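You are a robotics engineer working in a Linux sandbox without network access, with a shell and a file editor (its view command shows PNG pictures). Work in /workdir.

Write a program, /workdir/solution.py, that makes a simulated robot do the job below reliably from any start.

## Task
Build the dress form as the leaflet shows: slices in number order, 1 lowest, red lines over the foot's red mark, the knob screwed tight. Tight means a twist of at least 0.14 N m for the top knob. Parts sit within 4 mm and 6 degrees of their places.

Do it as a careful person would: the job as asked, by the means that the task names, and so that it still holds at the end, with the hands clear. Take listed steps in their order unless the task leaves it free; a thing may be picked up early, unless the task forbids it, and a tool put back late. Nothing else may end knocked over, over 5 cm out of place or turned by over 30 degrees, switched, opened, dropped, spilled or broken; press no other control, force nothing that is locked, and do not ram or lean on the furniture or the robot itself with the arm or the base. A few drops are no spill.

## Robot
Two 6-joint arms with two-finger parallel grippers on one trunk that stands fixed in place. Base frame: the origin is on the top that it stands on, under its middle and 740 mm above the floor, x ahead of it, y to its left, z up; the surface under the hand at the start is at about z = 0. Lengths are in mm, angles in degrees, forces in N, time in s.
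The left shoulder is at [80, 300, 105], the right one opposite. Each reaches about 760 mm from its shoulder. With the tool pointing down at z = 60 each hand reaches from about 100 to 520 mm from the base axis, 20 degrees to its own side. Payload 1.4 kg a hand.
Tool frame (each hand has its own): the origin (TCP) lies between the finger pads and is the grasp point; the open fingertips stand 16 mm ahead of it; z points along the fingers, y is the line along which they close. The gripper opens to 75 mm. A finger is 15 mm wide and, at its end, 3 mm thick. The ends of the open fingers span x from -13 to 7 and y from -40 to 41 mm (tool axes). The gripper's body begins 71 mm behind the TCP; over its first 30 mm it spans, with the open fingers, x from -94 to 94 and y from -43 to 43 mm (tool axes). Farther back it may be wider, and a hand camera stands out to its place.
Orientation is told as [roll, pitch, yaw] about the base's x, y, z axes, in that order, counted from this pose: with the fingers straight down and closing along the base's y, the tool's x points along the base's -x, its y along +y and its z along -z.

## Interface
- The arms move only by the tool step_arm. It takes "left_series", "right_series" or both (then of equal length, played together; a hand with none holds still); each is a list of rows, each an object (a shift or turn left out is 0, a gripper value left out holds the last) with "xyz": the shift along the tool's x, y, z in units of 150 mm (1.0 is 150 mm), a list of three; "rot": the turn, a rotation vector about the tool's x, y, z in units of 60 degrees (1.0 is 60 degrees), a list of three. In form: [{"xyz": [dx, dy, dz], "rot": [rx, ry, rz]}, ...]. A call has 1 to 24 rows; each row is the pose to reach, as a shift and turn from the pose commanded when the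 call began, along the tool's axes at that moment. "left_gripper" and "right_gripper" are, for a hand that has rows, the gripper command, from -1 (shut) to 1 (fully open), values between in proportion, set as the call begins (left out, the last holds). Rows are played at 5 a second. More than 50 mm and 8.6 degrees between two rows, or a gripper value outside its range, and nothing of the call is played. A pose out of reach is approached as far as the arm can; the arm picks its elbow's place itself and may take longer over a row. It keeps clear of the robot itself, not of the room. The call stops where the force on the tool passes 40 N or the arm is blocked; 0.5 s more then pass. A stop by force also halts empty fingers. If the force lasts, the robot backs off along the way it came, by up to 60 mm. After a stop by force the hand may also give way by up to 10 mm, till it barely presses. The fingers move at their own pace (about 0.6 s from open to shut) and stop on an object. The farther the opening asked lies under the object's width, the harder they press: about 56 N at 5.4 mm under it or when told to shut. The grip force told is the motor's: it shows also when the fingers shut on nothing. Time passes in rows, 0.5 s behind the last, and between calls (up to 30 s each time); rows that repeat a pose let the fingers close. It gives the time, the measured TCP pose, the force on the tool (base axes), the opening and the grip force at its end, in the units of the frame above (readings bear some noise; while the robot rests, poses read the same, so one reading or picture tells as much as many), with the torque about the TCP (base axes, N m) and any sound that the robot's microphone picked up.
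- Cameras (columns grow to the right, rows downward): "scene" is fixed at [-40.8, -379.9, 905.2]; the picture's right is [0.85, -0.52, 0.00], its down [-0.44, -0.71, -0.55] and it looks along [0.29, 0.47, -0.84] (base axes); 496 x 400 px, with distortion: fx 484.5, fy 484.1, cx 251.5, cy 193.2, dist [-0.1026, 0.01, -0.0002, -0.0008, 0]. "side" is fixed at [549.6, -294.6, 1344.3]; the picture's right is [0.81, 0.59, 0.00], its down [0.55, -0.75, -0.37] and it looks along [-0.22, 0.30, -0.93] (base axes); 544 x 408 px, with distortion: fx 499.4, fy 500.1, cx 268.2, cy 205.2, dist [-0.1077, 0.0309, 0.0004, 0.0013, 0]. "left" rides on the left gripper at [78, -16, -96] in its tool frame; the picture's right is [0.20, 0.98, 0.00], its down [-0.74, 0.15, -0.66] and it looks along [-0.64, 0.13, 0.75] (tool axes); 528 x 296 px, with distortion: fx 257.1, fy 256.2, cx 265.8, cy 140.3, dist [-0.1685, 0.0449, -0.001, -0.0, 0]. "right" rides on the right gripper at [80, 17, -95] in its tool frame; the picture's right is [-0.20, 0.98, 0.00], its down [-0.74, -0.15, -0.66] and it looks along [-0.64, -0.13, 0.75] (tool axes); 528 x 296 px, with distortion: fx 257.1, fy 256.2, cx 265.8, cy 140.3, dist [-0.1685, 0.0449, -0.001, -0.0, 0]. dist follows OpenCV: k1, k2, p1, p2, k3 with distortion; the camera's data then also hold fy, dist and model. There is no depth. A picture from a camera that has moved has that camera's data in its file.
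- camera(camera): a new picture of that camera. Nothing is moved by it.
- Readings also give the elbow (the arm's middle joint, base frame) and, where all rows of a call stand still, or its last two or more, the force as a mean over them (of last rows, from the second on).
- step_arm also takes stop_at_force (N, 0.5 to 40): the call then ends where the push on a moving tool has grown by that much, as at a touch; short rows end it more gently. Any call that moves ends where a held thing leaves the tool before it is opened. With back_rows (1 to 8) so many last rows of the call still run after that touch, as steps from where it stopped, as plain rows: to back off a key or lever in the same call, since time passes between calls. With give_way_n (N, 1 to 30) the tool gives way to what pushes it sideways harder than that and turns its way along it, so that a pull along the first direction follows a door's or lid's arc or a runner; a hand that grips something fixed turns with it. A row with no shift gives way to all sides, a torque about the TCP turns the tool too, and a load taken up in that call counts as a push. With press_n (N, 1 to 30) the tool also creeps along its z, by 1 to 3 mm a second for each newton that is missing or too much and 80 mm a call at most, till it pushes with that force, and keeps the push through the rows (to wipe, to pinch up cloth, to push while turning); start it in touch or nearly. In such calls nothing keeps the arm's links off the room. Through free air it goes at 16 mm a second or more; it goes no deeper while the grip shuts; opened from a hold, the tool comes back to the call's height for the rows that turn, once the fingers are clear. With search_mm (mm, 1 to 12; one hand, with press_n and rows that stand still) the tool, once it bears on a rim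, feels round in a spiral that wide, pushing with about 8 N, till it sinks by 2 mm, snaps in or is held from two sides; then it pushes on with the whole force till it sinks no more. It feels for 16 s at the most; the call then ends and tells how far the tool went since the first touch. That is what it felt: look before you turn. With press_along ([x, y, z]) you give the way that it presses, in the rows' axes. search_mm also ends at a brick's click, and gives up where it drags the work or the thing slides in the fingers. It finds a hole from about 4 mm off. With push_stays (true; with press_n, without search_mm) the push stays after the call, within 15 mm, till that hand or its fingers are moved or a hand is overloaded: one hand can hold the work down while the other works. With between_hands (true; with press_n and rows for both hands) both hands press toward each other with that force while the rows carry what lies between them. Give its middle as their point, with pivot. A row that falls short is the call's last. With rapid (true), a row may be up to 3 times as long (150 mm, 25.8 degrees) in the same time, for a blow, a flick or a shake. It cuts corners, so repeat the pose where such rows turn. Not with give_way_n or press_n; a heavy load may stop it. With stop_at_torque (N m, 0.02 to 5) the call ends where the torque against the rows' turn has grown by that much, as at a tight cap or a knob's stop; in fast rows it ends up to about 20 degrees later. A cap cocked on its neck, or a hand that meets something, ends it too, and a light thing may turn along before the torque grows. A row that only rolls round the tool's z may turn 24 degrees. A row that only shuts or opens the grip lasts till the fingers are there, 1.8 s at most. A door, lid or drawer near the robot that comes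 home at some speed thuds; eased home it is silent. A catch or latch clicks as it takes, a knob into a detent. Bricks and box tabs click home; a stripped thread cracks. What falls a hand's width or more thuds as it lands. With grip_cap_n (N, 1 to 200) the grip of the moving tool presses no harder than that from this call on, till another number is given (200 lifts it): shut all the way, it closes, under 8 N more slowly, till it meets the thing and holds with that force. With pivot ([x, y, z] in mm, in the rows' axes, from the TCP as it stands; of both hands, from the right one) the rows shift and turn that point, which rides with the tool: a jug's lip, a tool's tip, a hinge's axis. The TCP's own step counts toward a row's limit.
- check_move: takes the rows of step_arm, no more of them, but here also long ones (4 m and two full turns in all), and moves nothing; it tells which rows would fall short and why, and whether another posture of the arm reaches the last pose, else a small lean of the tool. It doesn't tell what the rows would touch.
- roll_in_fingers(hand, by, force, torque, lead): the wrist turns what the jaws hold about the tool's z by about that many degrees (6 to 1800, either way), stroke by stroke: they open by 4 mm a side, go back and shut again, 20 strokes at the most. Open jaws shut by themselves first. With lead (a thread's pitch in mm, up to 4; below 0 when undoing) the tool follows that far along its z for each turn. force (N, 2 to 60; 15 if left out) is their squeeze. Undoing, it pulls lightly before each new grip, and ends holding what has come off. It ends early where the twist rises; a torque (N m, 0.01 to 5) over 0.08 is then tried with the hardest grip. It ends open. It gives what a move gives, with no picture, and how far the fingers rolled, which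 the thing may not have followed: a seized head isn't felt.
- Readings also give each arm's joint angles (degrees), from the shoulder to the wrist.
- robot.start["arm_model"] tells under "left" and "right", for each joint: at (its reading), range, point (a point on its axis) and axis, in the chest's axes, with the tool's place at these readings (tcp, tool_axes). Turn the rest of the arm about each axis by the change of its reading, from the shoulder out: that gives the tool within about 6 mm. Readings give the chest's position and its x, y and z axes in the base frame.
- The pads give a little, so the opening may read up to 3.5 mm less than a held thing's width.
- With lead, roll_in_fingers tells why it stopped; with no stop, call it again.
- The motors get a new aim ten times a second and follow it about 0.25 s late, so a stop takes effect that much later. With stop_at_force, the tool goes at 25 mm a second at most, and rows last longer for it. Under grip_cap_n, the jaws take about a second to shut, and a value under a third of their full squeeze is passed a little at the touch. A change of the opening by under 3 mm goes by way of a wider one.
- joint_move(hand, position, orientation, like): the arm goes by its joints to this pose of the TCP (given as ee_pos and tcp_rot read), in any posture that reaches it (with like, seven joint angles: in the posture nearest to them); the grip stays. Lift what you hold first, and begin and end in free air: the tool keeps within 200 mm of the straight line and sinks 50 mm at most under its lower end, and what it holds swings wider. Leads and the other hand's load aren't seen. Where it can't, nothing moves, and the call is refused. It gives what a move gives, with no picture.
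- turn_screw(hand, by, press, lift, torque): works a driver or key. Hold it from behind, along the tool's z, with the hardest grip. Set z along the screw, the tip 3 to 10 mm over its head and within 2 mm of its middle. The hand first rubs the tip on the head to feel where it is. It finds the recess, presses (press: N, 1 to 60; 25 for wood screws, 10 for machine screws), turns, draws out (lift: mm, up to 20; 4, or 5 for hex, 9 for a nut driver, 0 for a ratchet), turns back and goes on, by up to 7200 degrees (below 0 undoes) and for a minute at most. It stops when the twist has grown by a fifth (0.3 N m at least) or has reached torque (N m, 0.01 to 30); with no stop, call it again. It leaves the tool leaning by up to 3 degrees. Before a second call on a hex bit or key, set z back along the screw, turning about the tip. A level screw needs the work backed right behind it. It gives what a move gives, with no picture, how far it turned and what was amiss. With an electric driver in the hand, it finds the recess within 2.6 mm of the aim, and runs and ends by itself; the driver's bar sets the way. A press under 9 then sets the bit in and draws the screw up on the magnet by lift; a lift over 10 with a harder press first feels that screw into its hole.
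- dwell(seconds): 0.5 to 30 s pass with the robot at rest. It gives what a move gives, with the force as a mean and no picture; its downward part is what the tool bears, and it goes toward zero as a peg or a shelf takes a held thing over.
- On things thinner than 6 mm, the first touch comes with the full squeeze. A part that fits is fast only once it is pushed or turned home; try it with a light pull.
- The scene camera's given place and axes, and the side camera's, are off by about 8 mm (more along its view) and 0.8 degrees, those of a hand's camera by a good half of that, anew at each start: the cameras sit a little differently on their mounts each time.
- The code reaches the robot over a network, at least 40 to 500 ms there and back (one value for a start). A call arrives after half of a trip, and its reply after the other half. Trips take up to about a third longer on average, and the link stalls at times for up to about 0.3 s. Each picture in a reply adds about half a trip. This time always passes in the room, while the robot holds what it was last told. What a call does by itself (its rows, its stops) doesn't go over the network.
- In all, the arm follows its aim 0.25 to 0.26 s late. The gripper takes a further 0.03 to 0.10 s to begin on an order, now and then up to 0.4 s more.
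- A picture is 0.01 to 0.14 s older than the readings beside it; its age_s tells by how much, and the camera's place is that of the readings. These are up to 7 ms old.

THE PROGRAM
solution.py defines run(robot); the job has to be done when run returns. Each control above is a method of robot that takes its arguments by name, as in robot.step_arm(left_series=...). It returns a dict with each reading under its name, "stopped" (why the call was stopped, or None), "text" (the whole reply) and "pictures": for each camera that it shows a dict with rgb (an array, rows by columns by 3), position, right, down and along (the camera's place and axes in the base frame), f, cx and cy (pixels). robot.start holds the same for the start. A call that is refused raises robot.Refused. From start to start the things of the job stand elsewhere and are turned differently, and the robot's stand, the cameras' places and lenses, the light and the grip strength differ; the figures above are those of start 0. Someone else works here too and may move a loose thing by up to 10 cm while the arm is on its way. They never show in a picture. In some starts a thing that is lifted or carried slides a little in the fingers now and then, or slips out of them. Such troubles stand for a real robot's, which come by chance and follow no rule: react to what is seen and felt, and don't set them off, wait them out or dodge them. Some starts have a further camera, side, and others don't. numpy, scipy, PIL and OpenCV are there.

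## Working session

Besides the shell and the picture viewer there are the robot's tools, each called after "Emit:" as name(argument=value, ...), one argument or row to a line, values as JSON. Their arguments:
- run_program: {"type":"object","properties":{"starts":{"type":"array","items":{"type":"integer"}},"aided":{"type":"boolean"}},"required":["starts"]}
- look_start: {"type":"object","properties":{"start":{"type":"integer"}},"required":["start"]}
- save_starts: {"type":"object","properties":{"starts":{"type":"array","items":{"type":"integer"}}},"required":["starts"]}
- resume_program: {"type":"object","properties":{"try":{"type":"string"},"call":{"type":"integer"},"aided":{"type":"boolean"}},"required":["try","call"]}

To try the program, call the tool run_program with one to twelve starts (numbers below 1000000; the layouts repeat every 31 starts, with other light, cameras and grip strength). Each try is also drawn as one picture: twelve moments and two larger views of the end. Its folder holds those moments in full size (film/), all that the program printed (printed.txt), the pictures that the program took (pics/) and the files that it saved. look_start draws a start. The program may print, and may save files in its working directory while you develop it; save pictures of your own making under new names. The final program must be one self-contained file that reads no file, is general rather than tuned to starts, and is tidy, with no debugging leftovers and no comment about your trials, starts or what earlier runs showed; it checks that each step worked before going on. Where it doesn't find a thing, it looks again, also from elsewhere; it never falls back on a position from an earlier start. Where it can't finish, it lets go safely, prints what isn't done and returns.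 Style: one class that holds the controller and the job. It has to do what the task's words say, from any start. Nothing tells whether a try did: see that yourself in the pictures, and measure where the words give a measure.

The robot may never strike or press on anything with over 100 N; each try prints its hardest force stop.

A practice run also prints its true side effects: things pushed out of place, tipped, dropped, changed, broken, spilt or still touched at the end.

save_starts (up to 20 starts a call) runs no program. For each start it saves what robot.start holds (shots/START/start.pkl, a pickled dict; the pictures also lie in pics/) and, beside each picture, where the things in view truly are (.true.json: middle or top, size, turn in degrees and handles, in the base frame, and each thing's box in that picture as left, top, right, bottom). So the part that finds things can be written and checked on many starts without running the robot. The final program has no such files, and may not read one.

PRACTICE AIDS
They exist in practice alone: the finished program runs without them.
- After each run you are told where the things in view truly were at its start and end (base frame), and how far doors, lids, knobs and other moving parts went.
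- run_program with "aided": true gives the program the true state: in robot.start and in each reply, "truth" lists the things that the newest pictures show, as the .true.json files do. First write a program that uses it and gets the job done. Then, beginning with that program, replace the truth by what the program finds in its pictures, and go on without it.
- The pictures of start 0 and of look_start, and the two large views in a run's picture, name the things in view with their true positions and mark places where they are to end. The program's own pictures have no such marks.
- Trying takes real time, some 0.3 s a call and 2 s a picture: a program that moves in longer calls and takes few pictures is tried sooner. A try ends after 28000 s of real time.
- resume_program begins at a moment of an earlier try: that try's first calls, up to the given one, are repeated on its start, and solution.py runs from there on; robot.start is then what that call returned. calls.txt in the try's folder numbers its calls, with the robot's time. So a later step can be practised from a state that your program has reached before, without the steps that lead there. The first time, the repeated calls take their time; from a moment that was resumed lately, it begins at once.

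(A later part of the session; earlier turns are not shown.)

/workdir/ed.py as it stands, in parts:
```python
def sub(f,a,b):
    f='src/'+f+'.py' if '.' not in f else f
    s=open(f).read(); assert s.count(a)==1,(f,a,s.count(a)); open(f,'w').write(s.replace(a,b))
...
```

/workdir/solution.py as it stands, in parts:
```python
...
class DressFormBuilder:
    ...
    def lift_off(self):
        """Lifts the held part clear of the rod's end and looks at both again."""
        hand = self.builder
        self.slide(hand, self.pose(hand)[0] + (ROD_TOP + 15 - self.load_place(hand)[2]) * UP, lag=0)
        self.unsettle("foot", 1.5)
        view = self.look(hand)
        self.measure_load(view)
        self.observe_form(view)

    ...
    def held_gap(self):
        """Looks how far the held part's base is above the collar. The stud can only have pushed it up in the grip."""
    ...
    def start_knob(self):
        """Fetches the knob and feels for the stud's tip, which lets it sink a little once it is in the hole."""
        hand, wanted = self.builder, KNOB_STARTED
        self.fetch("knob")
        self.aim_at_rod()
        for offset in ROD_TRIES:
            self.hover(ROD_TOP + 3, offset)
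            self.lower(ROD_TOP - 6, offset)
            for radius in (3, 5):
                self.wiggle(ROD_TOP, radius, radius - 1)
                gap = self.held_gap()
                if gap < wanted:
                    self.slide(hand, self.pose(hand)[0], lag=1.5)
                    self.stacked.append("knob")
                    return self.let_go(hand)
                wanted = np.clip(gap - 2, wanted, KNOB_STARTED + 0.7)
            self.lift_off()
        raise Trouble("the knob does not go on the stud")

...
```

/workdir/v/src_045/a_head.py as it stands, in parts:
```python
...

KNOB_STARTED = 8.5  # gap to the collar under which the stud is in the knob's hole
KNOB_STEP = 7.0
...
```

```bash
cd /workdir; python3 - <<'E'
from ed import *
sub('a_head','KNOB_STARTED = 8.5','KNOB_STARTED = 9.0')
sub('g_job','hand, wanted = self.builder, KNOB_STARTED','hand = self.builder')
sub('g_job','''                gap = self.held_gap()
                if gap < wanted:
''','''                if self.held_gap() < KNOB_STARTED:
''')
sub('g_job','''                wanted = np.clip(gap - 2, wanted, KNOB_STARTED + 0.7)
''','')
E
python3 build.py; diff solution.py v/solution_045.py; cut -c1-130 src/a_head.py | sed -n '1,22p;68,140p'; cat src/c_arm.py
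```

```text
137c137
< KNOB_STARTED = 9.0  # gap to the collar under which the stud is in the knob's hole
---
> KNOB_STARTED = 8.5  # gap to the collar under which the stud is in the knob's hole
1640,1642c1640
<         # The collar's lower edge would be taken for the neck's rim, which it hides.
<         top = ["collar", SLICES[-1]] if "collar" in self.stacked else self.stacked[-2:]
<         names = top if "knob" in self.stacked else ["foot"] + top + ["rod"]
---
>         names = SLICES[-1:] + ["neck", "collar"] if "knob" in self.stacked else ["foot"] + self.stacked[-2:] + ["rod"]
2035,2037c2033,2035
<         """Looks how far the held part's base is above the collar. The stud can only have pushed it up in the grip."""
<         view, before = self.look(self.builder), self.held[self.builder].point
<         points = np.array([before, self.measure_load(view).point])
---
>         """Looks how far the held part's base is above the collar."""
>         view = self.look(self.builder)
>         point = self.measure_load(view).point
2041,2042c2039
<         points -= found.point if found and found.score * found.agreement > 0.3 else collar
<         return max(points @ axes[:, 2]) - self.shapes["collar"].height
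---
>         return (point - (found.point if found and found.good else collar)) @ axes[:, 2] - self.shapes["collar"].height
2046c2043
<         hand = self.builder
---
>         hand, wanted = self.builder, KNOB_STARTED
2054c2051,2052
<                 if self.held_gap() < KNOB_STARTED:
---
>                 gap = self.held_gap()
>                 if gap < wanted:
2057a2056
>                 wanted = np.clip(gap - 2, wanted, KNOB_STARTED + 0.7)
"""Builds the dress form: stem, hem plate, slices 1 to 9, neck and collar go on the rod, then the knob.

Lengths are in mm and angles in degrees. The arms' readings are some millimetres and degrees off, so
a Kalman filter learns each arm's errors, together with the places of the parts, from the edges that
the hand cameras see. All planning is done in that corrected frame.
"""
import contextlib
import itertools
from types import SimpleNamespace

import cv2
import numpy as np
from scipy import ndimage
from scipy.spatial import cKDTree
from scipy.spatial.transform import Rotation

UP = np.array([0., 0, 1])
ROOM_CORNER, ROOM_SIZE, ROOM_CELL = np.array([-96., -600, 0]), np.array([864, 1504, 400]), 8

# ---------------------------------------------------------------- the robot

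SIDE = {"left": 1, "right": -1}

# ---------------------------------------------------------------- the parts

SLICES = [f"slice {number}" for number in range(1, 10)]
PARTS = ["stem", "hem plate"] + SLICES + ["neck", "collar", "knob"]
THINGS = ["foot"] + PARTS
TAPERED = SLICES[7:]  # their sides slope, so the pads can ride up on them
REVERSIBLE = ["stem", "hem plate", "neck", "collar"]  # both their ends are alike

# Turned things: radius and height along the outline, from the lower rim to the top's hole or middle.
PROFILES = {
    "foot": [(52, 0), (53.3, 8), (52.7, 12.2), (19.8, 13), (17, 20), (0.1, 20)],
    "stem": [(16, 0), (16, 4), (11.7, 9.2), (13, 15.8), (11.8, 24.9), (15.6, 25.9), (16, 32), (5.8, 32)],
    "hem plate": [(26.5, 0), (26.6, 9), (5.9, 9)],
    "neck": [(12.9, 0), (13.1, 18), (5.8, 18)],
    "collar": [(14.6, 0), (14.7, 9), (6, 9)],
    "knob": [(11.5, 0), (12.7, 17.5), (11, 20.4), (3.7, 25.9), (0.1, 27)],
}
# The rod: half width and height of its square shaft and lead-in, then radius and height of its round stud.
SHAFT = [(4, 20), (4, 234), (2.5, 240)]
STUD = [(2.5, 240.5), (2.5, 249.7)]
ROD_TOP = 250.0
FOOT_MARK = [(-9.7, -27.6, 13.3), (9.7, -27.6, 13.3), (0, -51.2, 13.3)]

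# The torso at every half slice, from below: half length, depth to the red line's side, depth behind.
TORSO = np.array([
    (40.9, 25.4, 27.5), (42.5, 26.7, 28.8), (43.1, 27.1, 29.7), (42.2, 27.1, 28.6), (41.2, 26.5, 28.4),
    (38.3, 25.2, 25.5), (35.1, 24.0, 23.1), (31.7, 21.8, 20.8), (29.5, 20.8, 19.7), (30.3, 21.5, 19.7),
    (31.4, 23.0, 20.7), (33.2, 26.7, 22.0), (35.5, 30.0, 22.6), (37.1, 29.0, 23.4), (38.5, 28.0, 24.3),
    (41.5, 24.2, 23.2), (43.6, 20.3, 22.3), (38.3, 17.6, 19.6), (25.2, 15.6, 16.9)])
TORSO_ROUNDNESS = 2.4
SLICE_HEIGHT = 17.0
SLICE_HOLE = 4.3

# The pen strokes of the numbers 1 to 9, which stand on both ends of a slice's top.
NUMBERS = [
    [[(-4.7, 5.2), (-0.2, 6.8), (-0.2, -6.3)], [(-4.3, -6.3), (4.5, -6.3)]],
    [[(-4.8, 3.3), (-3.8, 5.7), (-0.4, 6.7), (2.9, 5.7), (3.8, 3), (2.6, 0.5), (-3.2, -3.7), (-4.8, -6.3),
      (4.2, -6.3)]],
    [[(-4.3, 4), (-3.2, 6.2), (-0.2, 6.8), (2.8, 6), (3.8, 3.7), (2.3, 1.2), (-1, 0.5), (2.7, -0.2), (4.2, -2.8),
      (3, -5.5), (-0.2, -6.3), (-3.3, -5.7), (-4.7, -3.3)]],
    [[(2.2, -6.3), (2.2, 6.8), (-4.8, -3), (4.8, -3)]],
    [[(3.7, 6.7), (-3.5, 6.7), (-4, 0.5), (0, 1.7), (3.2, 0.3), (4.3, -2.5), (3, -5.5), (-0.2, -6.3), (-3.2, -5.7),
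      (-4.5, -3.8)]],
    [[(0.2, 3.3), (-1.8, 4.7), (-4.1, 3.5), (-5.1, -0.2), (-4.1, -3.5), (-2, -4.5), (0, -3.5), (0.7, -1.3),
      (-0.1, 0.7), (-2, 1.3), (-4.6, -0.2)], [(4, -3.8), (4, -4.3)]],
    [[(-4.5, 6.7), (4.3, 6.7), (1, 1.2), (-1, -3.3), (-1.5, -6.3)]],
    [[(0, 0.5), (3, 1.3), (4, 3.7), (3, 6), (0, 6.7), (-3, 6), (-4, 3.7), (-3, 1.3), (3.2, -0.5), (4.3, -3.2),
      (3.2, -5.8), (0, -6.5), (-3.2, -5.8), (-4.3, -3.2), (-3.2, -0.5), (0, 0.5)]],
    [[(0.3, 0.3), (-2.5, -1.3), (-4.7, -0.5), (-5.3, 1.7), (-4.5, 3.8), (-2.5, 4.7), (-0.3, 3.7), (0.5, 0.3),
      (-0.3, -3.2), (-2.5, -4.3), (-4.8, -3.2)], [(3.7, -3.5), (3.7, -4)]],
]

# ---------------------------------------------------------------- the handling

TIP_HEIGHTS = {"stem": 8.0, "hem plate": 1.0, "collar": 1.0}  # of the fingertips over a part's base, if not 2
APPROACH = 60.0  # the straight way in to a part, and up from it
PULL = 40.0  # how far a slice is pulled by its end when its middle is out of reach
ROUTE_ROOMS = [(22, 0.15), (20, 0.05), (10, 0.03)]  # from generous to tight: mm, and their growth along the way
TABLE_TILTS = np.array([-28., -18, -9, 0, 10, 20, 28, 35, 42])  # from straight down
ROD_TILTS = np.array([32., 35, 38, 41])  # less won't reach the rod's top, more shows the held part edge-on
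ROD_TRIES = [(0, 0, 0), (0, 0, 0), (-2, 0, 0), (2, 0, 0), (0, 2, 0), (0, -2, 0), (-4, 0, 0), (4, 0, 0)]

# The foot is turned and shifted by its rod.
ROD_GRIP_HEIGHT = 215.0
ROD_OPENING = 48.0
ROD_APPROACH = 32.0
FOOT_LIFT = 45.0

KNOB_STARTED = 9.0  # gap to the collar under which the stud is in the knob's hole
KNOB_STEP = 7.0
KNOB_TWIST = 0.2  # N m beyond the idle reading, well over the 0.14 that count as tight
    # ---------------------------------------------------------------- kinematics

    @staticmethod
    def chain(hand, q):
        """Nominal TCP, tool axes, joint centres (shoulder to wrist) and wrist link axes at joint angles q."""
        side = SIDE[hand]
        plane = rot(2, -side * q[..., 0])
        shoulder = np.array([60, 300 * side, 105]) + apply(plane, [20, 0, 0])
        elbow = shoulder + apply(plane @ rot(1, q[..., 1]), [0, 0, 264])
        fourth = elbow + apply(plane @ rot(1, q[..., 1] + q[..., 2] - 90), [245, 0, 60])
        link = plane @ rot(1, q[..., 1] + q[..., 2] + q[..., 3] - 180)
        wrist = fourth + apply(link, [0, 0, -74])
        axes = link @ rot(0, side * (q[..., 4] - 90)) @ rot(2, side * q[..., 5]) @ FINGERS_DOWN
        return wrist + apply(axes, WRIST_TO_TCP), axes, (shoulder, elbow, fourth, wrist), link

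    @staticmethod
    def nominal_joints(hand, point, axes):
        """Joint angles of the nominal arm for a pose; a pose too far away gets an elbow beyond its range."""
        side = SIDE[hand]
        wrist = point - apply(axes, WRIST_TO_TCP) - [60, 300 * side, 105]
        plane = bearing(wrist)
        turn = rot(2, -plane) @ axes @ FINGERS_DOWN
        pitch = np.arctan2(turn[..., 0, 2], turn[..., 2, 2])
        out = length(wrist[..., :2]) - 20 + 74 * np.sin(pitch)
        up = wrist[..., 2] + 74 * np.cos(pitch)
        span = np.hypot(out, up)
        upper = np.arctan2(out, up) - np.arccos(np.clip((span ** 2 + 6071) / (528 * span), -1, 1))
        fore = np.degrees(np.arctan2(60, 245) - np.arctan2(up - 264 * np.cos(upper), out - 264 * np.sin(upper)))
        upper = np.degrees(upper)
        return np.stack([-side * plane, upper, wrap(fore - upper) + 90 - 90 * (span > 513),
                         wrap(np.degrees(pitch) - fore + 90),
                         90 + side * np.degrees(np.arcsin(np.clip(-turn[..., 1, 2], -1, 1))),
                         side * np.degrees(np.arctan2(turn[..., 1, 0], turn[..., 1, 1]))], -1)

    def gravity_load(self, hand, q):
        """Rough torque of the arm's own weight about each joint, in N m."""
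        side = SIDE[hand]
        point, axes, (shoulder, elbow, fourth, wrist), link = self.chain(hand, q)
        masses = [(1.4, (shoulder + elbow) / 2), (1.0, (elbow + fourth) / 2), (0.45, fourth), (0.4, wrist),
                  (0.9, point + apply(axes, [-35, 0, -90]))]
        joints = [(shoulder, link[..., 1], 0), (elbow, link[..., 1], 1), (fourth, link[..., 1], 3),
                  (wrist, side * link[..., 0], 4), (wrist, -side * axes[..., 2], 4)]
        loads = [np.zeros(q.shape[:-1])]
        for centre, axis, first in joints:
            lever = sum(mass * (place - centre) for mass, place in masses[first:])
            loads.append(9.81e-3 * (lever[..., 0] * axis[..., 1] - lever[..., 1] * axis[..., 0]))
        return np.stack(loads, -1)

    def joint_errors(self, hand, q, errors, way=0):
        load = self.gravity_load(hand, q)
        return (errors[..., :6] + errors[..., 18:24] * load + errors[..., 24:30] * way
                + errors[..., 30:36] * np.tanh(load / 0.1) + errors[..., 36:42])

    def true_chain(self, hand, q, errors=None, way=0):
        """Like chain, but where the arm truly is when its joints read q."""
        errors = self.errors(hand) if errors is None else errors
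        point, axes, centres, link = self.chain(hand, q + self.joint_errors(hand, q, errors, way))
        base, lean = np.array([60, 300 * SIDE[hand], 0]), from_rotvec(errors[..., 15:18])
        point, *centres = [base + errors[..., 12:15] + apply(lean, p - base) for p in (point, *centres)]
        return point, lean @ axes, centres, lean @ link

    def joints_for(self, hand, point, axes):
        """The joint readings at which the tool truly has this pose."""
        errors = self.errors(hand)
        base, lean = np.array([60, 300 * SIDE[hand], 0]), from_rotvec(errors[15:18])
        q = self.nominal_joints(hand, base + apply(lean.T, point - base - errors[12:15]), lean.T @ axes)
        return q - self.joint_errors(hand, q - errors[:6], errors)

    def joint_room(self, hand, q):
        """Degrees left to the nearest limit, of the readings or of the true angles."""
        true = q + self.joint_errors(hand, q, self.errors(hand))
        return np.minimum(np.minimum(q, true) - JOINT_LOW, JOINT_HIGH - np.maximum(q, true)).min(-1)

    def read_pose(self, hand):
        turn = Rotation.from_euler("xyz", self.reading[hand + "_tcp_rot"], degrees=True).as_matrix()
        return np.array(self.reading[hand + "_ee_pos"], float), turn @ FINGERS_DOWN

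    def joints(self, hand):
        """The joint readings, worked out from the finer pose reading unless the arm is in another posture."""
        told = np.delete(self.reading[hand + "_joint angles"], 2)
        q = self.nominal_joints(hand, *self.read_pose(hand))
        return q if np.abs(q - told).max() < 2 else told

    def pose(self, hand):
        return self.true_chain(hand, self.joints(hand), way=self.way[hand])[:2]

    def opening(self, hand):
        return self.reading[hand + "_grip_width"]

    # ---------------------------------------------------------------- clearance and routes

    @staticmethod
    def balls(hand, chain, opening, load=None):
        """Centres and radii of balls round the arm: load and fingers first, then hand, wrist and links."""
        point, axes, (shoulder, elbow, fourth, wrist), link = chain
        finger = FINGER_BALLS + [0, opening / 2, 0, 0]
        local = [finger, finger * [1, -1, 1, 1], CAMERA_BALLS * [1, SIDE[hand], 1, 1], BODY_BALLS]
        local = np.vstack(local if load is None else [load] + local)
        links = [(wrist + apply(link, [55, 0, 0]), 40), (fourth + apply(link, [55, 0, -30]), 38), (fourth, 48)]
        links += [(elbow + (fourth - elbow) * part, 42) for part in (0.8, 0.6, 0.4, 0.2)]
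        links += [(shoulder + (elbow - shoulder) * part, 60 if part == 1 else 42) for part in (1, 0.8, 0.6, 0.4, 0.2)]
        centres = np.concatenate([point[..., None, :] + local[:, :3] @ inverse(axes),
                                  np.stack([centre for centre, _ in links], -2)], -2)
        return centres, np.concatenate([local[:, 3], [radius for _, radius in links]])

    def clearance(self, hand, q, opening, load=None, skip=(), low=False, other_at=None):
        """Least gap between the arm and all else. With low, fingertips and load may come down to the table."""
        def to_posts_and_self(balls, posts, hardness=0):
            across, above = post_gaps(balls, posts), balls[..., None, 2] - posts[:, 3]
            to_posts = np.hypot(np.maximum(across, 0), np.maximum(above, 0)) - radii[:, None]
            to_posts += hardness * np.minimum(np.maximum(across, above), 0)
            to_posts[..., -9:, :len(BASE_POSTS)] = np.inf
            to_self = (length(balls[..., :-9, None, :] - balls[..., None, -5:, :]) - radii[-5:]).min(-1) - radii[:-9]
            return np.minimum(to_posts.min((-2, -1)), to_self.min(-1) - 5)

        read, other = self.chain(hand, q), self.other(hand)
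        centres, radii = self.balls(hand, self.true_chain(hand, q), opening, load)
        tips = low & (np.arange(len(radii)) < 2 * len(FINGER_BALLS) + (0 if load is None else len(load)))
        cells = np.moveaxis((centres - ROOM_CORNER) / ROOM_CELL, -1, 0)
        to_room = ndimage.map_coordinates(self.room, cells, order=1, mode="nearest") - radii
        # What the map has close over the table may be a mere shadow, so it weighs less than a sure obstacle.
        to_room = np.where(tips & (to_room < 0), to_room / 3, to_room)
        far, far_radii = self.balls(other, self.true_chain(other, self.joints(other) if other_at is None else other_at),
                                    FULL_OPEN)
        big = far_radii > 18
        to_other = (length(centres[..., None, :] - far[big]) - far_radii[big]).min(-1) - radii - 25
        # The robot's own guard against meeting itself goes by the readings, and stops the arm for sure.
        guard = to_posts_and_self(self.balls(hand, read, opening, load)[0], np.array(ROBOT_POSTS), hardness=3) + 5
        # The wrist has to stay out in front of the base's axis, where the posture is unique.
        out = apply(rot(2, SIDE[hand] * q[..., 0]), read[2][3] - [60, 300 * SIDE[hand], 0])[..., 0] - 40
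        return np.min([np.min([centres[..., 2] - radii + 100 * tips, to_room, to_other], (0, -1)), guard, out,
                       to_posts_and_self(centres, self.posts(skip)), 8 * self.slack(hand, q)], 0)

    def slack(self, hand, q, sag=0):
        """How much farther the tool, sagging so far, may be from its command before the arm counts as blocked."""
        return MOST_ASTRAY - length(self.true_chain(hand, q)[0] - np.multiply.outer(sag, UP) - self.chain(hand, q)[0])

    def margin(self, hand, points, axes, opening, skip=()):
        """The least room, in mm or half degrees, along paths of poses (the last axis), the other arm parked."""
        q = self.joints_for(hand, points, axes)
        margin = np.array(2 * self.joint_room(hand, q).min(-1) - 2)
        within = margin > -2
        reached, batch = q[within], 250 // q.shape[-2]
        gaps = [self.clearance(hand, reached[first:first + batch], opening, None, skip, True, PARKED).min(-1)
                for first in range(0, len(reached), batch)]
        margin[within] = np.minimum(margin[within], np.concatenate(gaps + [[]]))
        for snag in self.snags[hand]:
            near = length((q - snag) * JOINT_LEVERS).min(-1)
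            margin = np.minimum(margin, near / 5) - 8 * np.exp(-(near / 50) ** 2)
        return margin - 100 * ~within

    def route(self, hand, goal, opening, load, ample, growth):
        """Joint-space corners of a free way to the goal, found by two random trees; None if there is none.

        The room that the way keeps has to grow from what its ends have until it is ample.
        """
        start = self.joints(hand)
        gaps = self.clearance(hand, np.array([start, goal]), opening, load)

        def apart(a, b):
            return length((b - a) * JOINT_LEVERS)

        def free(a, b, most=ample):
            path = np.linspace(a, b, int(apart(a, b) / 12) + 2)
            wanted = (gaps[:, None] + growth * np.array([apart(path, start), apart(path, goal)])).min(0) - 2
            return bool((self.clearance(hand, path, opening, load) > np.minimum(wanted, most)).all())

        def sapling(root):
            """The way out of a tight spot mostly leads up, or back along the fingers."""
            point, axes = self.true_chain(hand, root)[:2]
            ends = self.joints_for(hand, point + APPROACH * unit(np.array([UP, UP - axes[:, 2], -axes[:, 2]])), axes)
            return [[root]] + [[root, end] for end in ends if self.joint_room(hand, end) > 1 and free(root, end)]

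        def taut(corners):
            for _ in range(60):
                k = self.random.integers(len(corners) - 2) + 1
                before, corner, after = corners[k - 1:k + 2]
                if free(before, after) and len(corners) > 3:
                    del corners[k]
                    continue
                shares = self.random.random() * self.random.integers(2, size=6)
                nearer = corner + shares * ((before + after) / 2 - corner)
                if free(before, nearer, 30) and free(nearer, after, 30):
                    corners[k] = nearer
            return corners[1:]

        if free(start, goal):
            return [goal]
        trees = [sapling(start), sapling(goal)]
        for attempt in range(600):
            grown, met = trees[attempt % 2], trees[1 - attempt % 2]
            aim = start + (goal - start) * self.random.random() + self.random.normal(0, [20, 25, 25, 30, 25, 30])
            aim = np.clip(aim, JOINT_LOW + 12, JOINT_HIGH - 12)
            branch = min(grown, key=lambda way: apart(way[-1], aim))
            aim = branch[-1] + (aim - branch[-1]) * min(1, self.random.uniform(60, 300) / apart(branch[-1], aim))
            if not free(branch[-1], aim):
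                continue
            grown.append(branch + [aim])
            partner = min(met, key=lambda way: apart(way[-1], aim))
            if free(aim, partner[-1]):
                return taut((grown[-1] + partner[::-1])[::1 - 2 * (attempt % 2)])
        return None

    # ---------------------------------------------------------------- moving

    def note(self, reply):
        """Takes in a reply's readings and keeps track of the way that each joint last turned."""
        before = {hand: self.joints(hand) for hand in SIDE}
        self.reading.update(reply)
        for hand in SIDE:
            self.way[hand] = np.clip(self.way[hand] + (self.joints(hand) - before[hand]) / 0.12, -1, 1)
        return reply

    def play(self, hand, path, opening=None, **options):
        """Commands joint readings, one a row. Tells whether the arm got to the end without a stop."""
        path = np.atleast_2d(path)
        for first in range(0, len(path), 24):
            part = path[first:first + 24]
            here, here_axes = self.chain(hand, self.aim[hand])[:2]
            points, axes = self.chain(hand, part)[:2]
            rows = [{"xyz": (shift / 150).tolist(), "rot": (turn / 60).tolist()}
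                    for shift, turn in zip((points - here) @ here_axes, to_rotvec(here_axes.T @ axes))]
            grip = {} if opening is None else {hand + "_gripper": float(np.clip(opening / 37.5 - 1, -1, 1))}
            reply = self.note(self.robot.step_arm(**{hand + "_series": rows}, **grip, **options))
            if reply["stopped"] or any("out of reach" in key for key in reply):
                self.aim[hand] = self.joints(hand)
                self.aim_lost.add(hand)
                if "left the tool" not in str(reply["stopped"]):
                    self.snags[hand].append(self.aim[hand])
                return False
            self.aim[hand] = part[-1]
            if len(part) > 1:
                last_step = part[-1] - part[-2]
                self.way[hand] = np.where(np.abs(last_step) > 0.3, np.sign(last_step), self.way[hand])
        return True

    def rows_between(self, hand, start, goal, stride):
        """Joint readings from start to goal, the tool moving by at most stride and 7 degrees a row."""
        fine = np.linspace(start, goal, 30)
        points, axes = self.chain(hand, fine)[:2]
        turns = length(to_rotvec(inverse(axes[:-1]) @ axes[1:]))
        shifts = length(np.diff(points, axis=0))
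        count = max(29 * shifts.max() / stride, 29 * turns.max() / 7, np.abs(goal - start).max() / 10)
        return np.linspace(start, goal, int(count) + 2)[1:]

    def travel(self, hand, goal, opening=None):
        """Goes to joint readings through free air. A goal that it can't get to is shunned from then on."""
        for _ in range(3):
            load, widest = self.load_balls(hand), max(self.opening(hand), opening or 0)
            corners = next(filter(None, (self.route(hand, goal, widest, load, *room) for room in ROUTE_ROOMS)), None)
            if corners and self.follow(hand, corners, 42 if load is None else 30, opening):
                if hand in self.aim_lost:
                    self.renew_aim(hand)
                return
            if self.pose(hand)[0][2] < 300:
                self.rise(hand, self.pose(hand)[0][2] + 30)
        self.snags[hand].append(goal)
        raise Trouble(f"the {hand} arm found no free way")

    def follow(self, hand, corners, stride, opening=None):
        """Commands straight lines between joint readings, however far the arm trails. Tells whether it got through."""
        corners = [self.aim[hand], *corners]
        arrived = self.play(hand, np.vstack([self.rows_between(hand, a, b, stride)
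                                             for a, b in zip(corners, corners[1:])]), opening)
        self.feel_load(hand)
        return arrived

    def trace(self, hand, points, axes, stride):
        """Commands the same motion as that through these poses, from where the tool was last sent."""
        path = self.joints_for(hand, points, axes)
        if not self.follow(hand, path[1:] + self.aim[hand] - path[0], stride):
            raise Trouble(f"the {hand} arm was stopped")

    def renew_aim(self, hand):
        """After a stop the commanded pose is known only roughly; a joint move sets it outright."""
        point, axes = self.chain(hand, self.aim[hand])[:2]
        angles = Rotation.from_matrix(axes @ FINGERS_DOWN).as_euler("xyz", degrees=True)
        with contextlib.suppress(self.robot.Refused):
            self.note(self.robot.joint_move(hand=hand, position=point.tolist(), orientation=angles.tolist(),
                                            like=list(self.reading[hand + "_joint angles"])))
            self.aim_lost.discard(hand)

    def slide(self, hand, point, axes=None, stride=15, lag=4):
        """Moves the tool along a straight line, the command leading it by its present lag, up to so many mm."""
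        here, here_axes = self.pose(hand)
        turn = np.zeros(3) if axes is None else to_rotvec(here_axes.T @ axes)
        count = int(max(length(point - here) / stride, length(turn) / 5)) + 1
        parts = np.arange(count + 1)[:, None] / count
        path = self.joints_for(hand, here + parts * (point - here), here_axes @ from_rotvec(parts * turn))
        path += self.joints(hand) - path[0]
        if self.joint_room(hand, path[1:]).min() < -1.5:
            raise Trouble(f"a pose is out of the {hand} arm's reach")
        (sent, read), (sent_axes, read_axes) = self.chain(hand, np.array([self.aim[hand], path[0]]))[:2]
        trailing = length(np.r_[sent - read, 1.5 * to_rotvec(sent_axes @ read_axes.T), 0.01])
        way = np.clip(self.way[hand] + (path[-1] - path[max(count - 3, 0)]) / 0.3, -1, 1)
        lead = (self.aim[hand] - path[0]) * min(1, lag / trailing) + 0.12 * (way - self.way[hand])
        if not self.follow(hand, np.vstack([path[1:], path[-1]]) + lead, 40):
            raise Trouble(f"the {hand} arm was stopped")

    def settle(self, hand, point, axes, within=0.7):
        """Corrects the pose until friction leaves no more than a small error."""
        for _ in range(4):
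            here, here_axes = self.pose(hand)
            if length(point - here) < within and length(to_rotvec(here_axes.T @ axes)) < 0.8:
                break
            self.slide(hand, point, axes, lag=7)

    def grip(self, hand, opening, force=FULL_GRIP):
        """Sets the fingers, the arm at rest, and waits for them."""
        self.play(hand, [self.aim[hand]] * (4 if force == FULL_GRIP else 6), opening, grip_cap_n=force)

    def rise(self, hand, height):
        """Lifts the tool straight up, tilting it outward no more than the arm needs."""
        here, axes = self.pose(hand)
        radial = rot(2, self.radial(hand, here))
        leans = radial @ rot(1, -np.arange(70.0)) @ radial.T @ axes
        path = [self.aim[hand]]
        for z in np.linspace(here[2], height, int((height - here[2]) / 12) + 2)[1:]:
            q = self.joints_for(hand, np.r_[here[:2], z], leans)
            goal = q[np.argmax(np.minimum(self.joint_room(hand, q), np.clip((z - here[2] - 30) / 10, 0.5, 10)))]
            path.extend(self.rows_between(hand, path[-1], goal, 30))
        self.play(hand, path[1:])
        self.feel_load(hand)

    def use(self, hand):
        """Gets the other arm out of this one's way, swung as far aside as its errors allow."""
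        other, poses = self.other(hand), np.linspace(PARKED, PARKED + [30, 0, 0, 0, 0, 0], 4)
        goal = poses[np.argmax(np.minimum(self.slack(other, poses), 0))]
        if length(self.aim[other] - goal) > 3:
            self.travel(other, goal)

    @staticmethod
    def radial(hand, point):
        return bearing(point[..., :2] - [60, 300 * SIDE[hand]])

    @staticmethod
    def other(hand):
        return "left" if hand == "right" else "right"
```

```bash
cd /workdir; cat src/f_plan.py; sed -n 1,80p src/g_job.py
```

```text
    # ---------------------------------------------------------------- planning

    def grip_line(self, name, turn):
        """A part's width between the pads when the hand heads so far from its yaw, and the middle of that width."""
        spans = self.shapes[name].spans[np.round(np.asarray(turn) / 5).astype(int) % 72]
        return np.ptp(spans, axis=-1), spans.mean(-1)

    def open_for(self, name, turn=0):
        return min(np.max(self.grip_line(name, turn)[0]) + 18, FULL_OPEN)

    @staticmethod
    def tip_depth(axes):
        """How far the fingertips reach below the TCP."""
        return -(FINGER[-1, 0] * axes[..., 2, 2:] + FINGER[-1, 1:3] * axes[..., 2, :1]).min(-1)

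    def grasp_pose(self, name, place, turn, tilt, height=0, shift=0):
        """The tool's pose to grip a part at a place, heading so far from its yaw and shifted along that heading."""
        yaw, turn, tilt, height = np.broadcast_arrays(place[..., 2], turn, tilt, height)
        axes = hand_axes(yaw + turn, tilt)
        offset = np.stack([np.full(yaw.shape, shift - 2.5), self.grip_line(name, turn)[1],
                           height + TIP_HEIGHTS.get(name, 2.0) + self.tip_depth(axes)], -1)
        return place * [1, 1, 0] + apply(rot(2, yaw + turn), offset), axes

    def table_margin(self, hand, name, point, axes, opening):
        """The room to come in along the fingers, grip and lift a part; putting it down needs the same."""
        back = -APPROACH * axes[..., 2]
        points = np.stack([point, point + back / 3, point + back, point + APPROACH * UP], -2)
        return self.margin(hand, points, axes[..., None, :, :], opening, [name])

    def pick_margin(self, hand, name, place, turn, tilt, shift=0):
        point, axes = self.grasp_pose(name, place, turn, tilt, shift=shift)
        return self.table_margin(hand, name, point, axes, self.open_for(name, turn))

    def rod_margin(self, hand, name, foot, turn, tilt):
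        """The room to bring a part over the rod and down it."""
        heights = np.array([ROD_TOP + 15, max(self.seat(name), ROD_TOP - 85)])
        points, axes = self.grasp_pose(name, foot[..., None, :], np.asarray(turn)[..., None],
                                       np.asarray(tilt)[..., None], heights)
        return self.margin(hand, points, axes, self.open_for(name), [name, "foot"])

    @staticmethod
    def turns(name, step=10):
        """A slice is gripped across its depth, a turned part from any side."""
        return np.arange(0, 360, 180 if name in SLICES else step)

    def rod_grasps(self, hand, name, places, foot, step=10):
        """Margins by place, turn and tilt of the grips with which a part can also go on the rod."""
        turns = self.turns(name, step)[:, None]
        at_rod = self.rod_margin(hand, name, foot, turns, ROD_TILTS)
        at_rod = at_rod if name in SLICES else at_rod.max(0)
        return np.minimum(self.pick_margin(hand, name, places[..., None, None, :], turns, ROD_TILTS), at_rod)

    def plan_grasp(self, name):
        """A turn and tilt for the building hand to take a part straight to the rod, if there is one."""
        place, turns = self.state[self.slots[name]], self.turns(name)
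        margins = self.rod_grasps(self.builder, name, place, self.state[self.slots["foot"]])
        aside = np.abs(wrap(place[2] + turns - self.radial(self.builder, place)))[:, None]
        turn, tilt = np.unravel_index(np.argmax(np.minimum(margins, 12) - aside / 60 - ROD_TILTS / 10), margins.shape)
        return (turns[turn], ROD_TILTS[tilt]) if margins[turn, tilt] > 2.5 else None

    def free_spots(self, name, gap):
        """Points on the table among the parts' places where a thing has this gap all round."""
        cells = np.argwhere(self.table > self.shapes[name].radius + 12)
        spots = ROOM_CORNER[:2] + ROOM_CELL * (cells + 0.5)
        posts = self.posts([name])
        posts[:, 2] += 35 * (posts[:, 3] > 100)
        free = post_gaps(spots, posts).min(1) > self.shapes[name].radius + gap
        return spots[free & (length(spots[:, None] - self.first_places).min(1) < 130)]

    def free_places(self, name, count):
        """Random free spots for a part, each with a random yaw."""
        spots = self.free_spots(name, 12)
        if not len(spots):
            raise Trouble(f"there is no room on the table for the {name}")
        return np.c_[spots[self.random.integers(len(spots), size=count)], self.random.uniform(0, 360, count)]

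    def waiting_places(self, name):
        """Free places for a part, and what each is worth for taking it on to the rod; the best come first."""
        places = self.free_places(name, 500)
        onward = self.rod_grasps(self.builder, name, places, self.state[self.slots["foot"]], 90).max((1, 2))
        order = np.argsort(-onward)
        worth = np.clip(onward, -15, 10) - 8 * (onward < 4) - length(places[:, :2] - self.place(name)[0][:2]) / 100
        return places[order], worth[order]

    def plan_move(self, name, places, worths):
        """A grip with which a part can be laid at one of these places: its room, the hand, the turn and the tilt."""
        place, count = self.state[self.slots[name]], max(60, (worths > -4).sum())
        grips, plans = [], []
        for hand, turn in itertools.product(self.fit_hands(), range(0, 360, 15)):
            if self.grip_line(name, turn)[0] < FULL_OPEN - 8:
                skew = abs(self.skew(name, turn))
                margins = np.minimum(self.pick_margin(hand, name, place, turn, TABLE_TILTS), 10)
                ease = margins - 4 * (skew > 0) - skew / 30 - np.abs(TABLE_TILTS - 15) / 20
                grips += [(ease[k], margins[k], hand, turn, TABLE_TILTS[k]) for k in np.argsort(-ease)[:3]]
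        for ease, margin, hand, turn, tilt in sorted(grips, reverse=True)[:12]:
            room = np.minimum(self.pick_margin(hand, name, places[:count], turn, tilt), margin)
            worth = worths[:count] + ease - margin + room - 20 * (room < min(margin, 2)) - 20 * (room < 2)
            plans.append((worth.max(), margin, hand, turn, tilt))
        return max(plans, key=lambda plan: plan[0])[1:]

    def scrapes(self, name, spots):
        """How much closer than is good a thing comes to another on its straight way to each of these spots."""
        ways = np.linspace(self.place(name)[0][:2], spots[:, :2], 12)
        gaps = post_gaps(ways, self.posts([name])) - self.shapes[name].radius
        return np.maximum(np.minimum(gaps[0], 4) - gaps, 0).max((0, 2))

    def plan_drag(self, name, places, worths):
        """A way to draw a slice toward these places with a fingertip in its hole: room, hand, spot and tool axes."""
        place, spots = self.place(name)[0], places * [1, 1, 0]
        costs = self.scrapes(name, spots) / 2 + np.abs(length(spots - place) - 70) / 15 - worths / 4
        headings, tilts = (grid.ravel() for grid in np.meshgrid(range(0, 360, 10), range(25, 51, 5)))
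        axes, plans = hand_axes(headings, tilts), []
        for hand, k in itertools.product(self.fit_hands(), np.argsort(costs)[:15:3]):
            points = self.hook_point(np.linspace(place, spots[k], 5)[:, None], axes)
            room = np.minimum(self.table_margin(hand, name, points, axes, 0).min(0),
                              self.margin(hand, self.look_points(points[0], axes), axes[:, None], ROD_OPENING, [name]))
            worth = np.minimum(room, 6) + 3 * np.minimum(room, 2) - np.abs(tilts - 40) / 10 - costs[k]
            plans.append((worth.max(), room[np.argmax(worth)], hand, spots[k], axes[np.argmax(worth)]))
        return max(plans, key=lambda plan: plan[0])[1:]

    @staticmethod
    def hook_point(place, axes):
        """Where the tool is when the lower corner of the shut fingers is in the mouth of a slice's hole."""
        return place + SLICE_HEIGHT * UP - apply(axes, [FINGER[-1, 1] - 1, 0, FINGER[-1, 0]])

    @staticmethod
    def look_points(point, axes):
        """Where the tool stops to look, the fingers still open, on its way to hooking a slice at this point."""
        return (point + 8 * UP)[..., None, :] - axes[..., None, :, 2] * [[APPROACH], [20]]

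    def plan_pull(self, name):
        """A straight grip on one end of a slice, to pull it toward that end: room, hand, turn, tilt and shift."""
        place, end, plans = self.state[self.slots[name]], self.shapes[name].radius - 10, []
        for hand, turn, side in itertools.product(self.fit_hands(), (0, 180), (-1, 1)):
            room = np.minimum(*(self.pick_margin(hand, name, place, turn, TABLE_TILTS, side * shift)
                                for shift in (end, end + PULL)))
            plans.append((room.max(), hand, turn, TABLE_TILTS[np.argmax(room)], side * end))
        return max(plans)

    @staticmethod
    def lean_cost(name, axis_rise):
        """Grows with a part's lean when it is let go, up to where it would no longer topple upright."""
        lean = np.degrees(np.arccos(np.clip(axis_rise, -1, 1)))
        return 25 * np.minimum(lean / (72 if name in SLICES else 38), 1.2) ** 2

    def plan_rescue(self, name, lie):
        """A grip on a fallen part with which it can be turned nearest to upright: hand, pose, opening, part's axes."""
        axis, tilts = lie.axes[:, 2], np.arange(-44, 45, 8)
        bed = lie.axes @ rot(1, 180 * (axis[2] < 0)) if abs(axis[2]) > 0.7 else rot(2, bearing(axis))
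        corners = self.corners(name) @ lie.axes.T @ bed
        ups = hand_axes(0, np.linspace(-1, 1, 25) * (80 if name in SLICES else 50))[:, 2]
        plans = []
        for hand, quarter, skew in itertools.product(self.fit_hands(), range(0, 360, 90), (-15, 0, 15)):
            axes = hand_axes(quarter + skew, tilts)
            across = corners @ axes[0, :, 1]
            if np.ptp(across) > FULL_OPEN - 8:
                continue
            heights = corners[:, 2].min() + 2 + 10 * length(bed[2, :2]) + self.tip_depth(axes)
            points = lie.middle + ((across.min() + across.max()) / 2 * axes[..., 1] + np.outer(heights, UP)) @ bed.T
            axes, opening = bed @ axes, min(np.ptp(across) + 18, FULL_OPEN)
            room = self.table_margin(hand, name, points, axes, opening)
            for ends in [lie.axes] + [lie.axes @ rot(1, 180)] * (name in REVERSIBLE):
                worth = (np.minimum(room, 6) + 3 * np.minimum(room, 0) + 4 * self.random.random(len(room))
                         - abs(skew) / 3 - self.lean_cost(name, (ends[:, 2] @ axes @ ups.T).max(-1)))
                k = np.argmax(worth)
                plans.append((worth[k], room[k], hand, points[k], axes[k], opening, ends))
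        _, room, *plan = max(plans, key=lambda plan: plan[0], default=(0, -np.inf))
        if room < -16:
            raise Trouble(f"no hand can get at the fallen {name}")
        return plan

    def plan_release(self, hand):
        """The tool's pose to let a leaning part topple upright, or else to leave it where the hand can tilt freely."""
        held, (offset, turn) = self.held[hand], self.load_pose(hand)
        shape, tilts = self.shapes[held.name], np.arange(-84, 85, 7)
        ups = hand_axes(0, tilts)[:, 2]
        middle = ups @ (offset + shape.height / 2 * turn[:, 2])
        body = np.vstack([BODY_BALLS, CAMERA_BALLS])
        heights = np.maximum(-middle - (self.corners(held.name) @ turn.T @ ups.T).min(0),
                             (6 + body[:, 3] - ups @ body[:, :3].T).max(-1))
        places = self.free_places(held.name, 300)
        points = places[:, None] * [1, 1, 0] + np.outer(heights, UP)
        axes = hand_axes(places[:, 2:], tilts)
        room = np.minimum(self.table_margin(hand, held.name, points, axes, held.opening), 6)
        alone = post_gaps(places, self.posts()).min(1) - shape.radius
        spacious = np.minimum(alone, 50) / 6 + np.maximum(room[:, np.abs(tilts) == 35].min(1), -10) / 2
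        worth = (room - 50 * (room < 2) + spacious[:, None] - self.lean_cost(held.name, ups @ turn[:, 2])
                 - 4 * (heights + middle) / shape.radius)
        best = np.unravel_index(np.argmax(worth), worth.shape)
        return points[best], axes[best]

    @staticmethod
    def skew(name, turn):
        """How far a grip is from the one across a slice's depth."""
        return wrap(2 * turn) / 2 * (name in SLICES)

    @staticmethod
    def squeeze(name, awkward):
        """The grip force: firm on sloping sides, gentle where a hard one would spin the part out."""
        return FIRM_GRIP if name in TAPERED else GENTLE_GRIP if awkward else FULL_GRIP

    def fit_hands(self):
        """The hands whose errors are known well enough to work with."""
        return [hand for hand in SIDE if np.sqrt(self.spread.diagonal()[self.slots[hand][3:6]]).max() < 1.5]

    def foot_grasp_pose(self, way, turn, tilt):
        """The tool's pose on the rod when the foot has changed its x, y and yaw and been lifted by so much."""
        foot = self.state[self.slots["foot"]] + way[..., :3]
        return foot * [1, 1, 0] + (ROD_GRIP_HEIGHT + way[..., 3:]) * UP, hand_axes(foot[..., 2] + turn, tilt)

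    def plan_foot_stroke(self, goal):
        """The grip on the rod that takes the foot nearest to its goal: hand, turn, tilt, and the foot's way.

        The way is a row of changes of x, y and yaw and of lifts. A grip may be skew: the rod turns to meet it.
        """
        foot = self.state[self.slots["foot"]]
        wanted, far = wrap(goal[2] - foot[2]), length((goal - foot)[:2])
        turn, skew, tilt, swing, shift = (grid.ravel() for grid in np.meshgrid(
            range(0, 360, 90), [-18, 0, 18], [38, 46, 60], np.r_[-80:81:10, wanted], [0, 1] if far > 10 else [0]))
        swing = np.where(swing == wanted, np.clip(wanted - skew, -80, 80), swing)
        shares = np.clip(np.linspace(-0.2, 1.2, 8), 0, 1)
        ways = np.dstack([np.outer(shift, shares)[..., None] * (goal - foot)[:2],
                          skew[:, None] + np.outer(swing, shares), np.outer(shift, [0] + 6 * [FOOT_LIFT] + [0])])
        points, axes = self.foot_grasp_pose(ways[:, [0, *range(8), 7]], turn[:, None], tilt[:, None])
        points[:, [0, -1]] -= ROD_APPROACH * axes[..., 2][:, [0, -1]]
        gain = shift * (far + 30) - np.abs(wrap(wanted - skew - swing)) - np.abs(skew) / 2 - tilt / 8
        plans = []
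        for hand in self.fit_hands():
            margins = self.margin(hand, points, axes, ROD_OPENING, ["foot"])
            worth = gain + 12 * np.minimum(margins, 5) - 30 * (hand != self.builder) + 3 * self.random.random(len(gain))
            best = np.argmax(worth)
            plans.append((worth[best], margins[best], hand, turn[best], tilt[best], ways[best]))
        _, room, *plan = max(plans, key=lambda plan: plan[0])
        if room < 0:
            raise Trouble("no hand can get at the rod")
        return plan

    def plan_foot(self):
        """Chooses the building hand, and a place and yaw for the foot at which that hand can work the rod."""
        foot = self.state[self.slots["foot"]]
        spots = self.free_spots("foot", 10)
        scrapes = self.scrapes("foot", spots)
        chosen = np.argsort(scrapes + length(spots - foot[:2]) / 20 + self.random.uniform(0, 20, len(spots)))[:120]
        spots, scrapes = np.vstack([foot[:2], spots[chosen]]), np.r_[0, scrapes[chosen]][:, None]
        moved = length(spots - foot[:2])[:, None]
        loose = [name for name in PARTS if name in self.known and name not in self.stacked]
        plans = []
        for hand in self.fit_hands():
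            direct = {name: self.pick_margin(hand, name, self.state[self.slots[name]], self.turns(name, 30)[:, None],
                                             ROD_TILTS[1:3]).max(-1) > 3 for name in loose}
            facing = np.c_[spots, self.radial(hand, spots)]
            sweep = (self.rod_margin(hand, "knob", facing[:, None], np.arange(-40, 41, 10), ROD_TILTS[2]) > 3).sum(1)
            for turn in (0, 180):
                yaws = np.c_[np.full(len(spots), foot[2]), facing[:, 2:] - turn + np.array([-15, 0, 15])]
                places = np.dstack([np.repeat(spots[:, None], 4, 1), yaws])
                room = self.rod_margin(hand, SLICES[0], places[..., None, :], turn, ROD_TILTS[1:3])
                turned = np.abs(wrap(yaws - foot[2]))
                regrips = sum(not (ok[turn // 180] if name in SLICES else ok.any()) for name, ok in direct.items())
                worth = (2 * np.minimum(room, [8, 14]).mean(-1) + 1.5 * np.minimum(sweep, 8)[:, None] - regrips / 2
                         - 6 * (moved > 0) - moved / 60 - scrapes - 2 * (turned > 0) - turned / 90)
                plans.append((worth.max(), hand, places.reshape(-1, 3)[np.argmax(worth)]))
        return max(plans, key=lambda plan: plan[0])[1:]

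    def viewpoints(self, hand, target, distance, tilts):
        """Joint readings, with their headings, that show a point just beyond the fingertips."""
        heading, tilt = (grid.ravel() for grid in np.meshgrid(np.arange(-100, 101, 10), tilts))
        heading = heading + self.radial(hand, target)
        axes = hand_axes(heading, tilt)
        for share in (1, 0.85, 0.7):
            sight = self.mount[hand][0] + share * distance * np.array([-0.43, 0.1 * SIDE[hand], 0.897])
            points = (target - apply(axes, sight))[:, None]
            good = (self.margin(hand, points, axes[:, None], FULL_OPEN) > 14) & (points[:, 0, 2] > 75)
            if good.sum() > 5:
                break
        return self.joints_for(hand, points[good, 0], axes[good]), heading[good]

    def knob_arc(self):
        """The tool's poses, clockwise round the knob, over the widest arc that the building hand can sweep."""
        foot = self.state[self.slots["foot"]]
        turns = self.radial(self.builder, foot) - foot[2] + KNOB_STEP * np.arange(6, -7, -1)
        arcs = []
        for tilt in [*ROD_TILTS, 44]:
            runs = ndimage.label(self.rod_margin(self.builder, "knob", foot, turns, tilt) > 2)[0]
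            arcs += [(turns[runs == run], tilt) for run in range(1, runs.max() + 1)]
        turns, tilt = max(arcs, key=lambda arc: len(arc[0]), default=([], 0))
        if len(turns) < 3:
            raise Trouble("the hand has no room to turn the knob")
        return self.grasp_pose("knob", foot, turns, tilt, self.seat("knob") + 2)

    # ---------------------------------------------------------------- looking round

    def survey(self, scatter=0):
        """Views of the whole table from both hands. An arm that falls short of a pose looks from where it got to."""
        views = []
        for hand in ("right", "left"):
            with contextlib.suppress(Trouble):
                self.use(hand)
            for q in SURVEY:
                with contextlib.suppress(Trouble):
                    self.travel(hand, q + scatter * self.random.uniform(-1, 1, 6) * [1, 0, 0, 0, 1, 1], 0)
                views.append(self.look(hand))
        return views

    def explore(self):
        """Learns the arms' errors, finds the things and maps the room, keeping high until that is known."""
        self.set_room(np.where(length(np.abs(self.cells()) - [60, 300]) > 150, 270, -100))
        for hand in SIDE:
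            self.rise(hand, 315)
        views = self.survey()
        self.calibrate_roughly(views)
        if not self.known:
            raise Trouble("no slice is in sight")
        for index, view in enumerate(views):
            if index % len(SURVEY) < 2:
                self.observe_fingers(view)
            for name in sorted(self.known):
                self.observe(view, name)
        for name in SLICES + ["foot", "collar", "knob", "neck", "stem", "hem plate"]:
            if name not in self.known:
                self.find(name, views)
            self.first_places = np.array([self.place(known)[0][:2] for known in self.known])
        self.map_room(views)
        if not self.fit_hands():
            raise Trouble("the arms' errors could not be learnt")

    def views_of(self, target, distance, tilts, count):
        """Views of a point, by the building hand if it can: the handiest one, or several from different sides."""
        for hand in sorted(self.fit_hands(), key=lambda hand: hand != self.builder):
            choices, headings = self.viewpoints(hand, target, distance, tilts)
            if len(choices):
                self.use(hand)
                for share in np.linspace(0.1, 0.9, count):
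                    aside = np.abs(headings - np.quantile(headings, share)) * (count > 1)
                    self.travel(hand, choices[np.argmin(length(choices - self.aim[hand]) + 10 * aside)])
                    yield self.look(hand)
                return

    def looks_for(self, name):
        """Sets of views in which to search for a thing: round where it last was, then all over the table."""
        last = self.place(name)[0]
        views = list(self.views_of(last, 380, range(-20, 21, 10), 3)) if last.any() else []
        if views:
            yield views
        yield self.survey(10)

    def search(self, name, rescues=0):
        """Looks for a thing that is not where it was, and stands it up if it has fallen. Tells if it was found."""
        self.known.discard(name)
        if name == "foot":
            return any(self.find(name, views, 0.7) for views in self.looks_for(name))
        for overview in self.looks_for(name):
            for spot in self.likely_spots(name, overview):
                views = (list(self.views_of(spot, 250, range(-20, 31, 10), 4))
                         or list(self.views_of(spot, 350, range(-40, 61, 10), 4)) or overview)
                lie = self.make_out(name, views, spot)
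                raised = lie.score > 0.4 and lie.middle[2] > self.shapes[name].height / 2 + 4
                if (rescues or not raised) and self.find(name, views, 0.75):
                    return True
                if lie.score > 0.4:
                    if rescues > 3:
                        raise Trouble(f"the {name} won't stand upright")
                    self.rescue(name, lie)
                    return self.search(name, rescues + 1)
        return False

    def locate(self, name):
        if name not in self.known and not self.search(name):
            raise Trouble(f"the {name} is not to be found")
```

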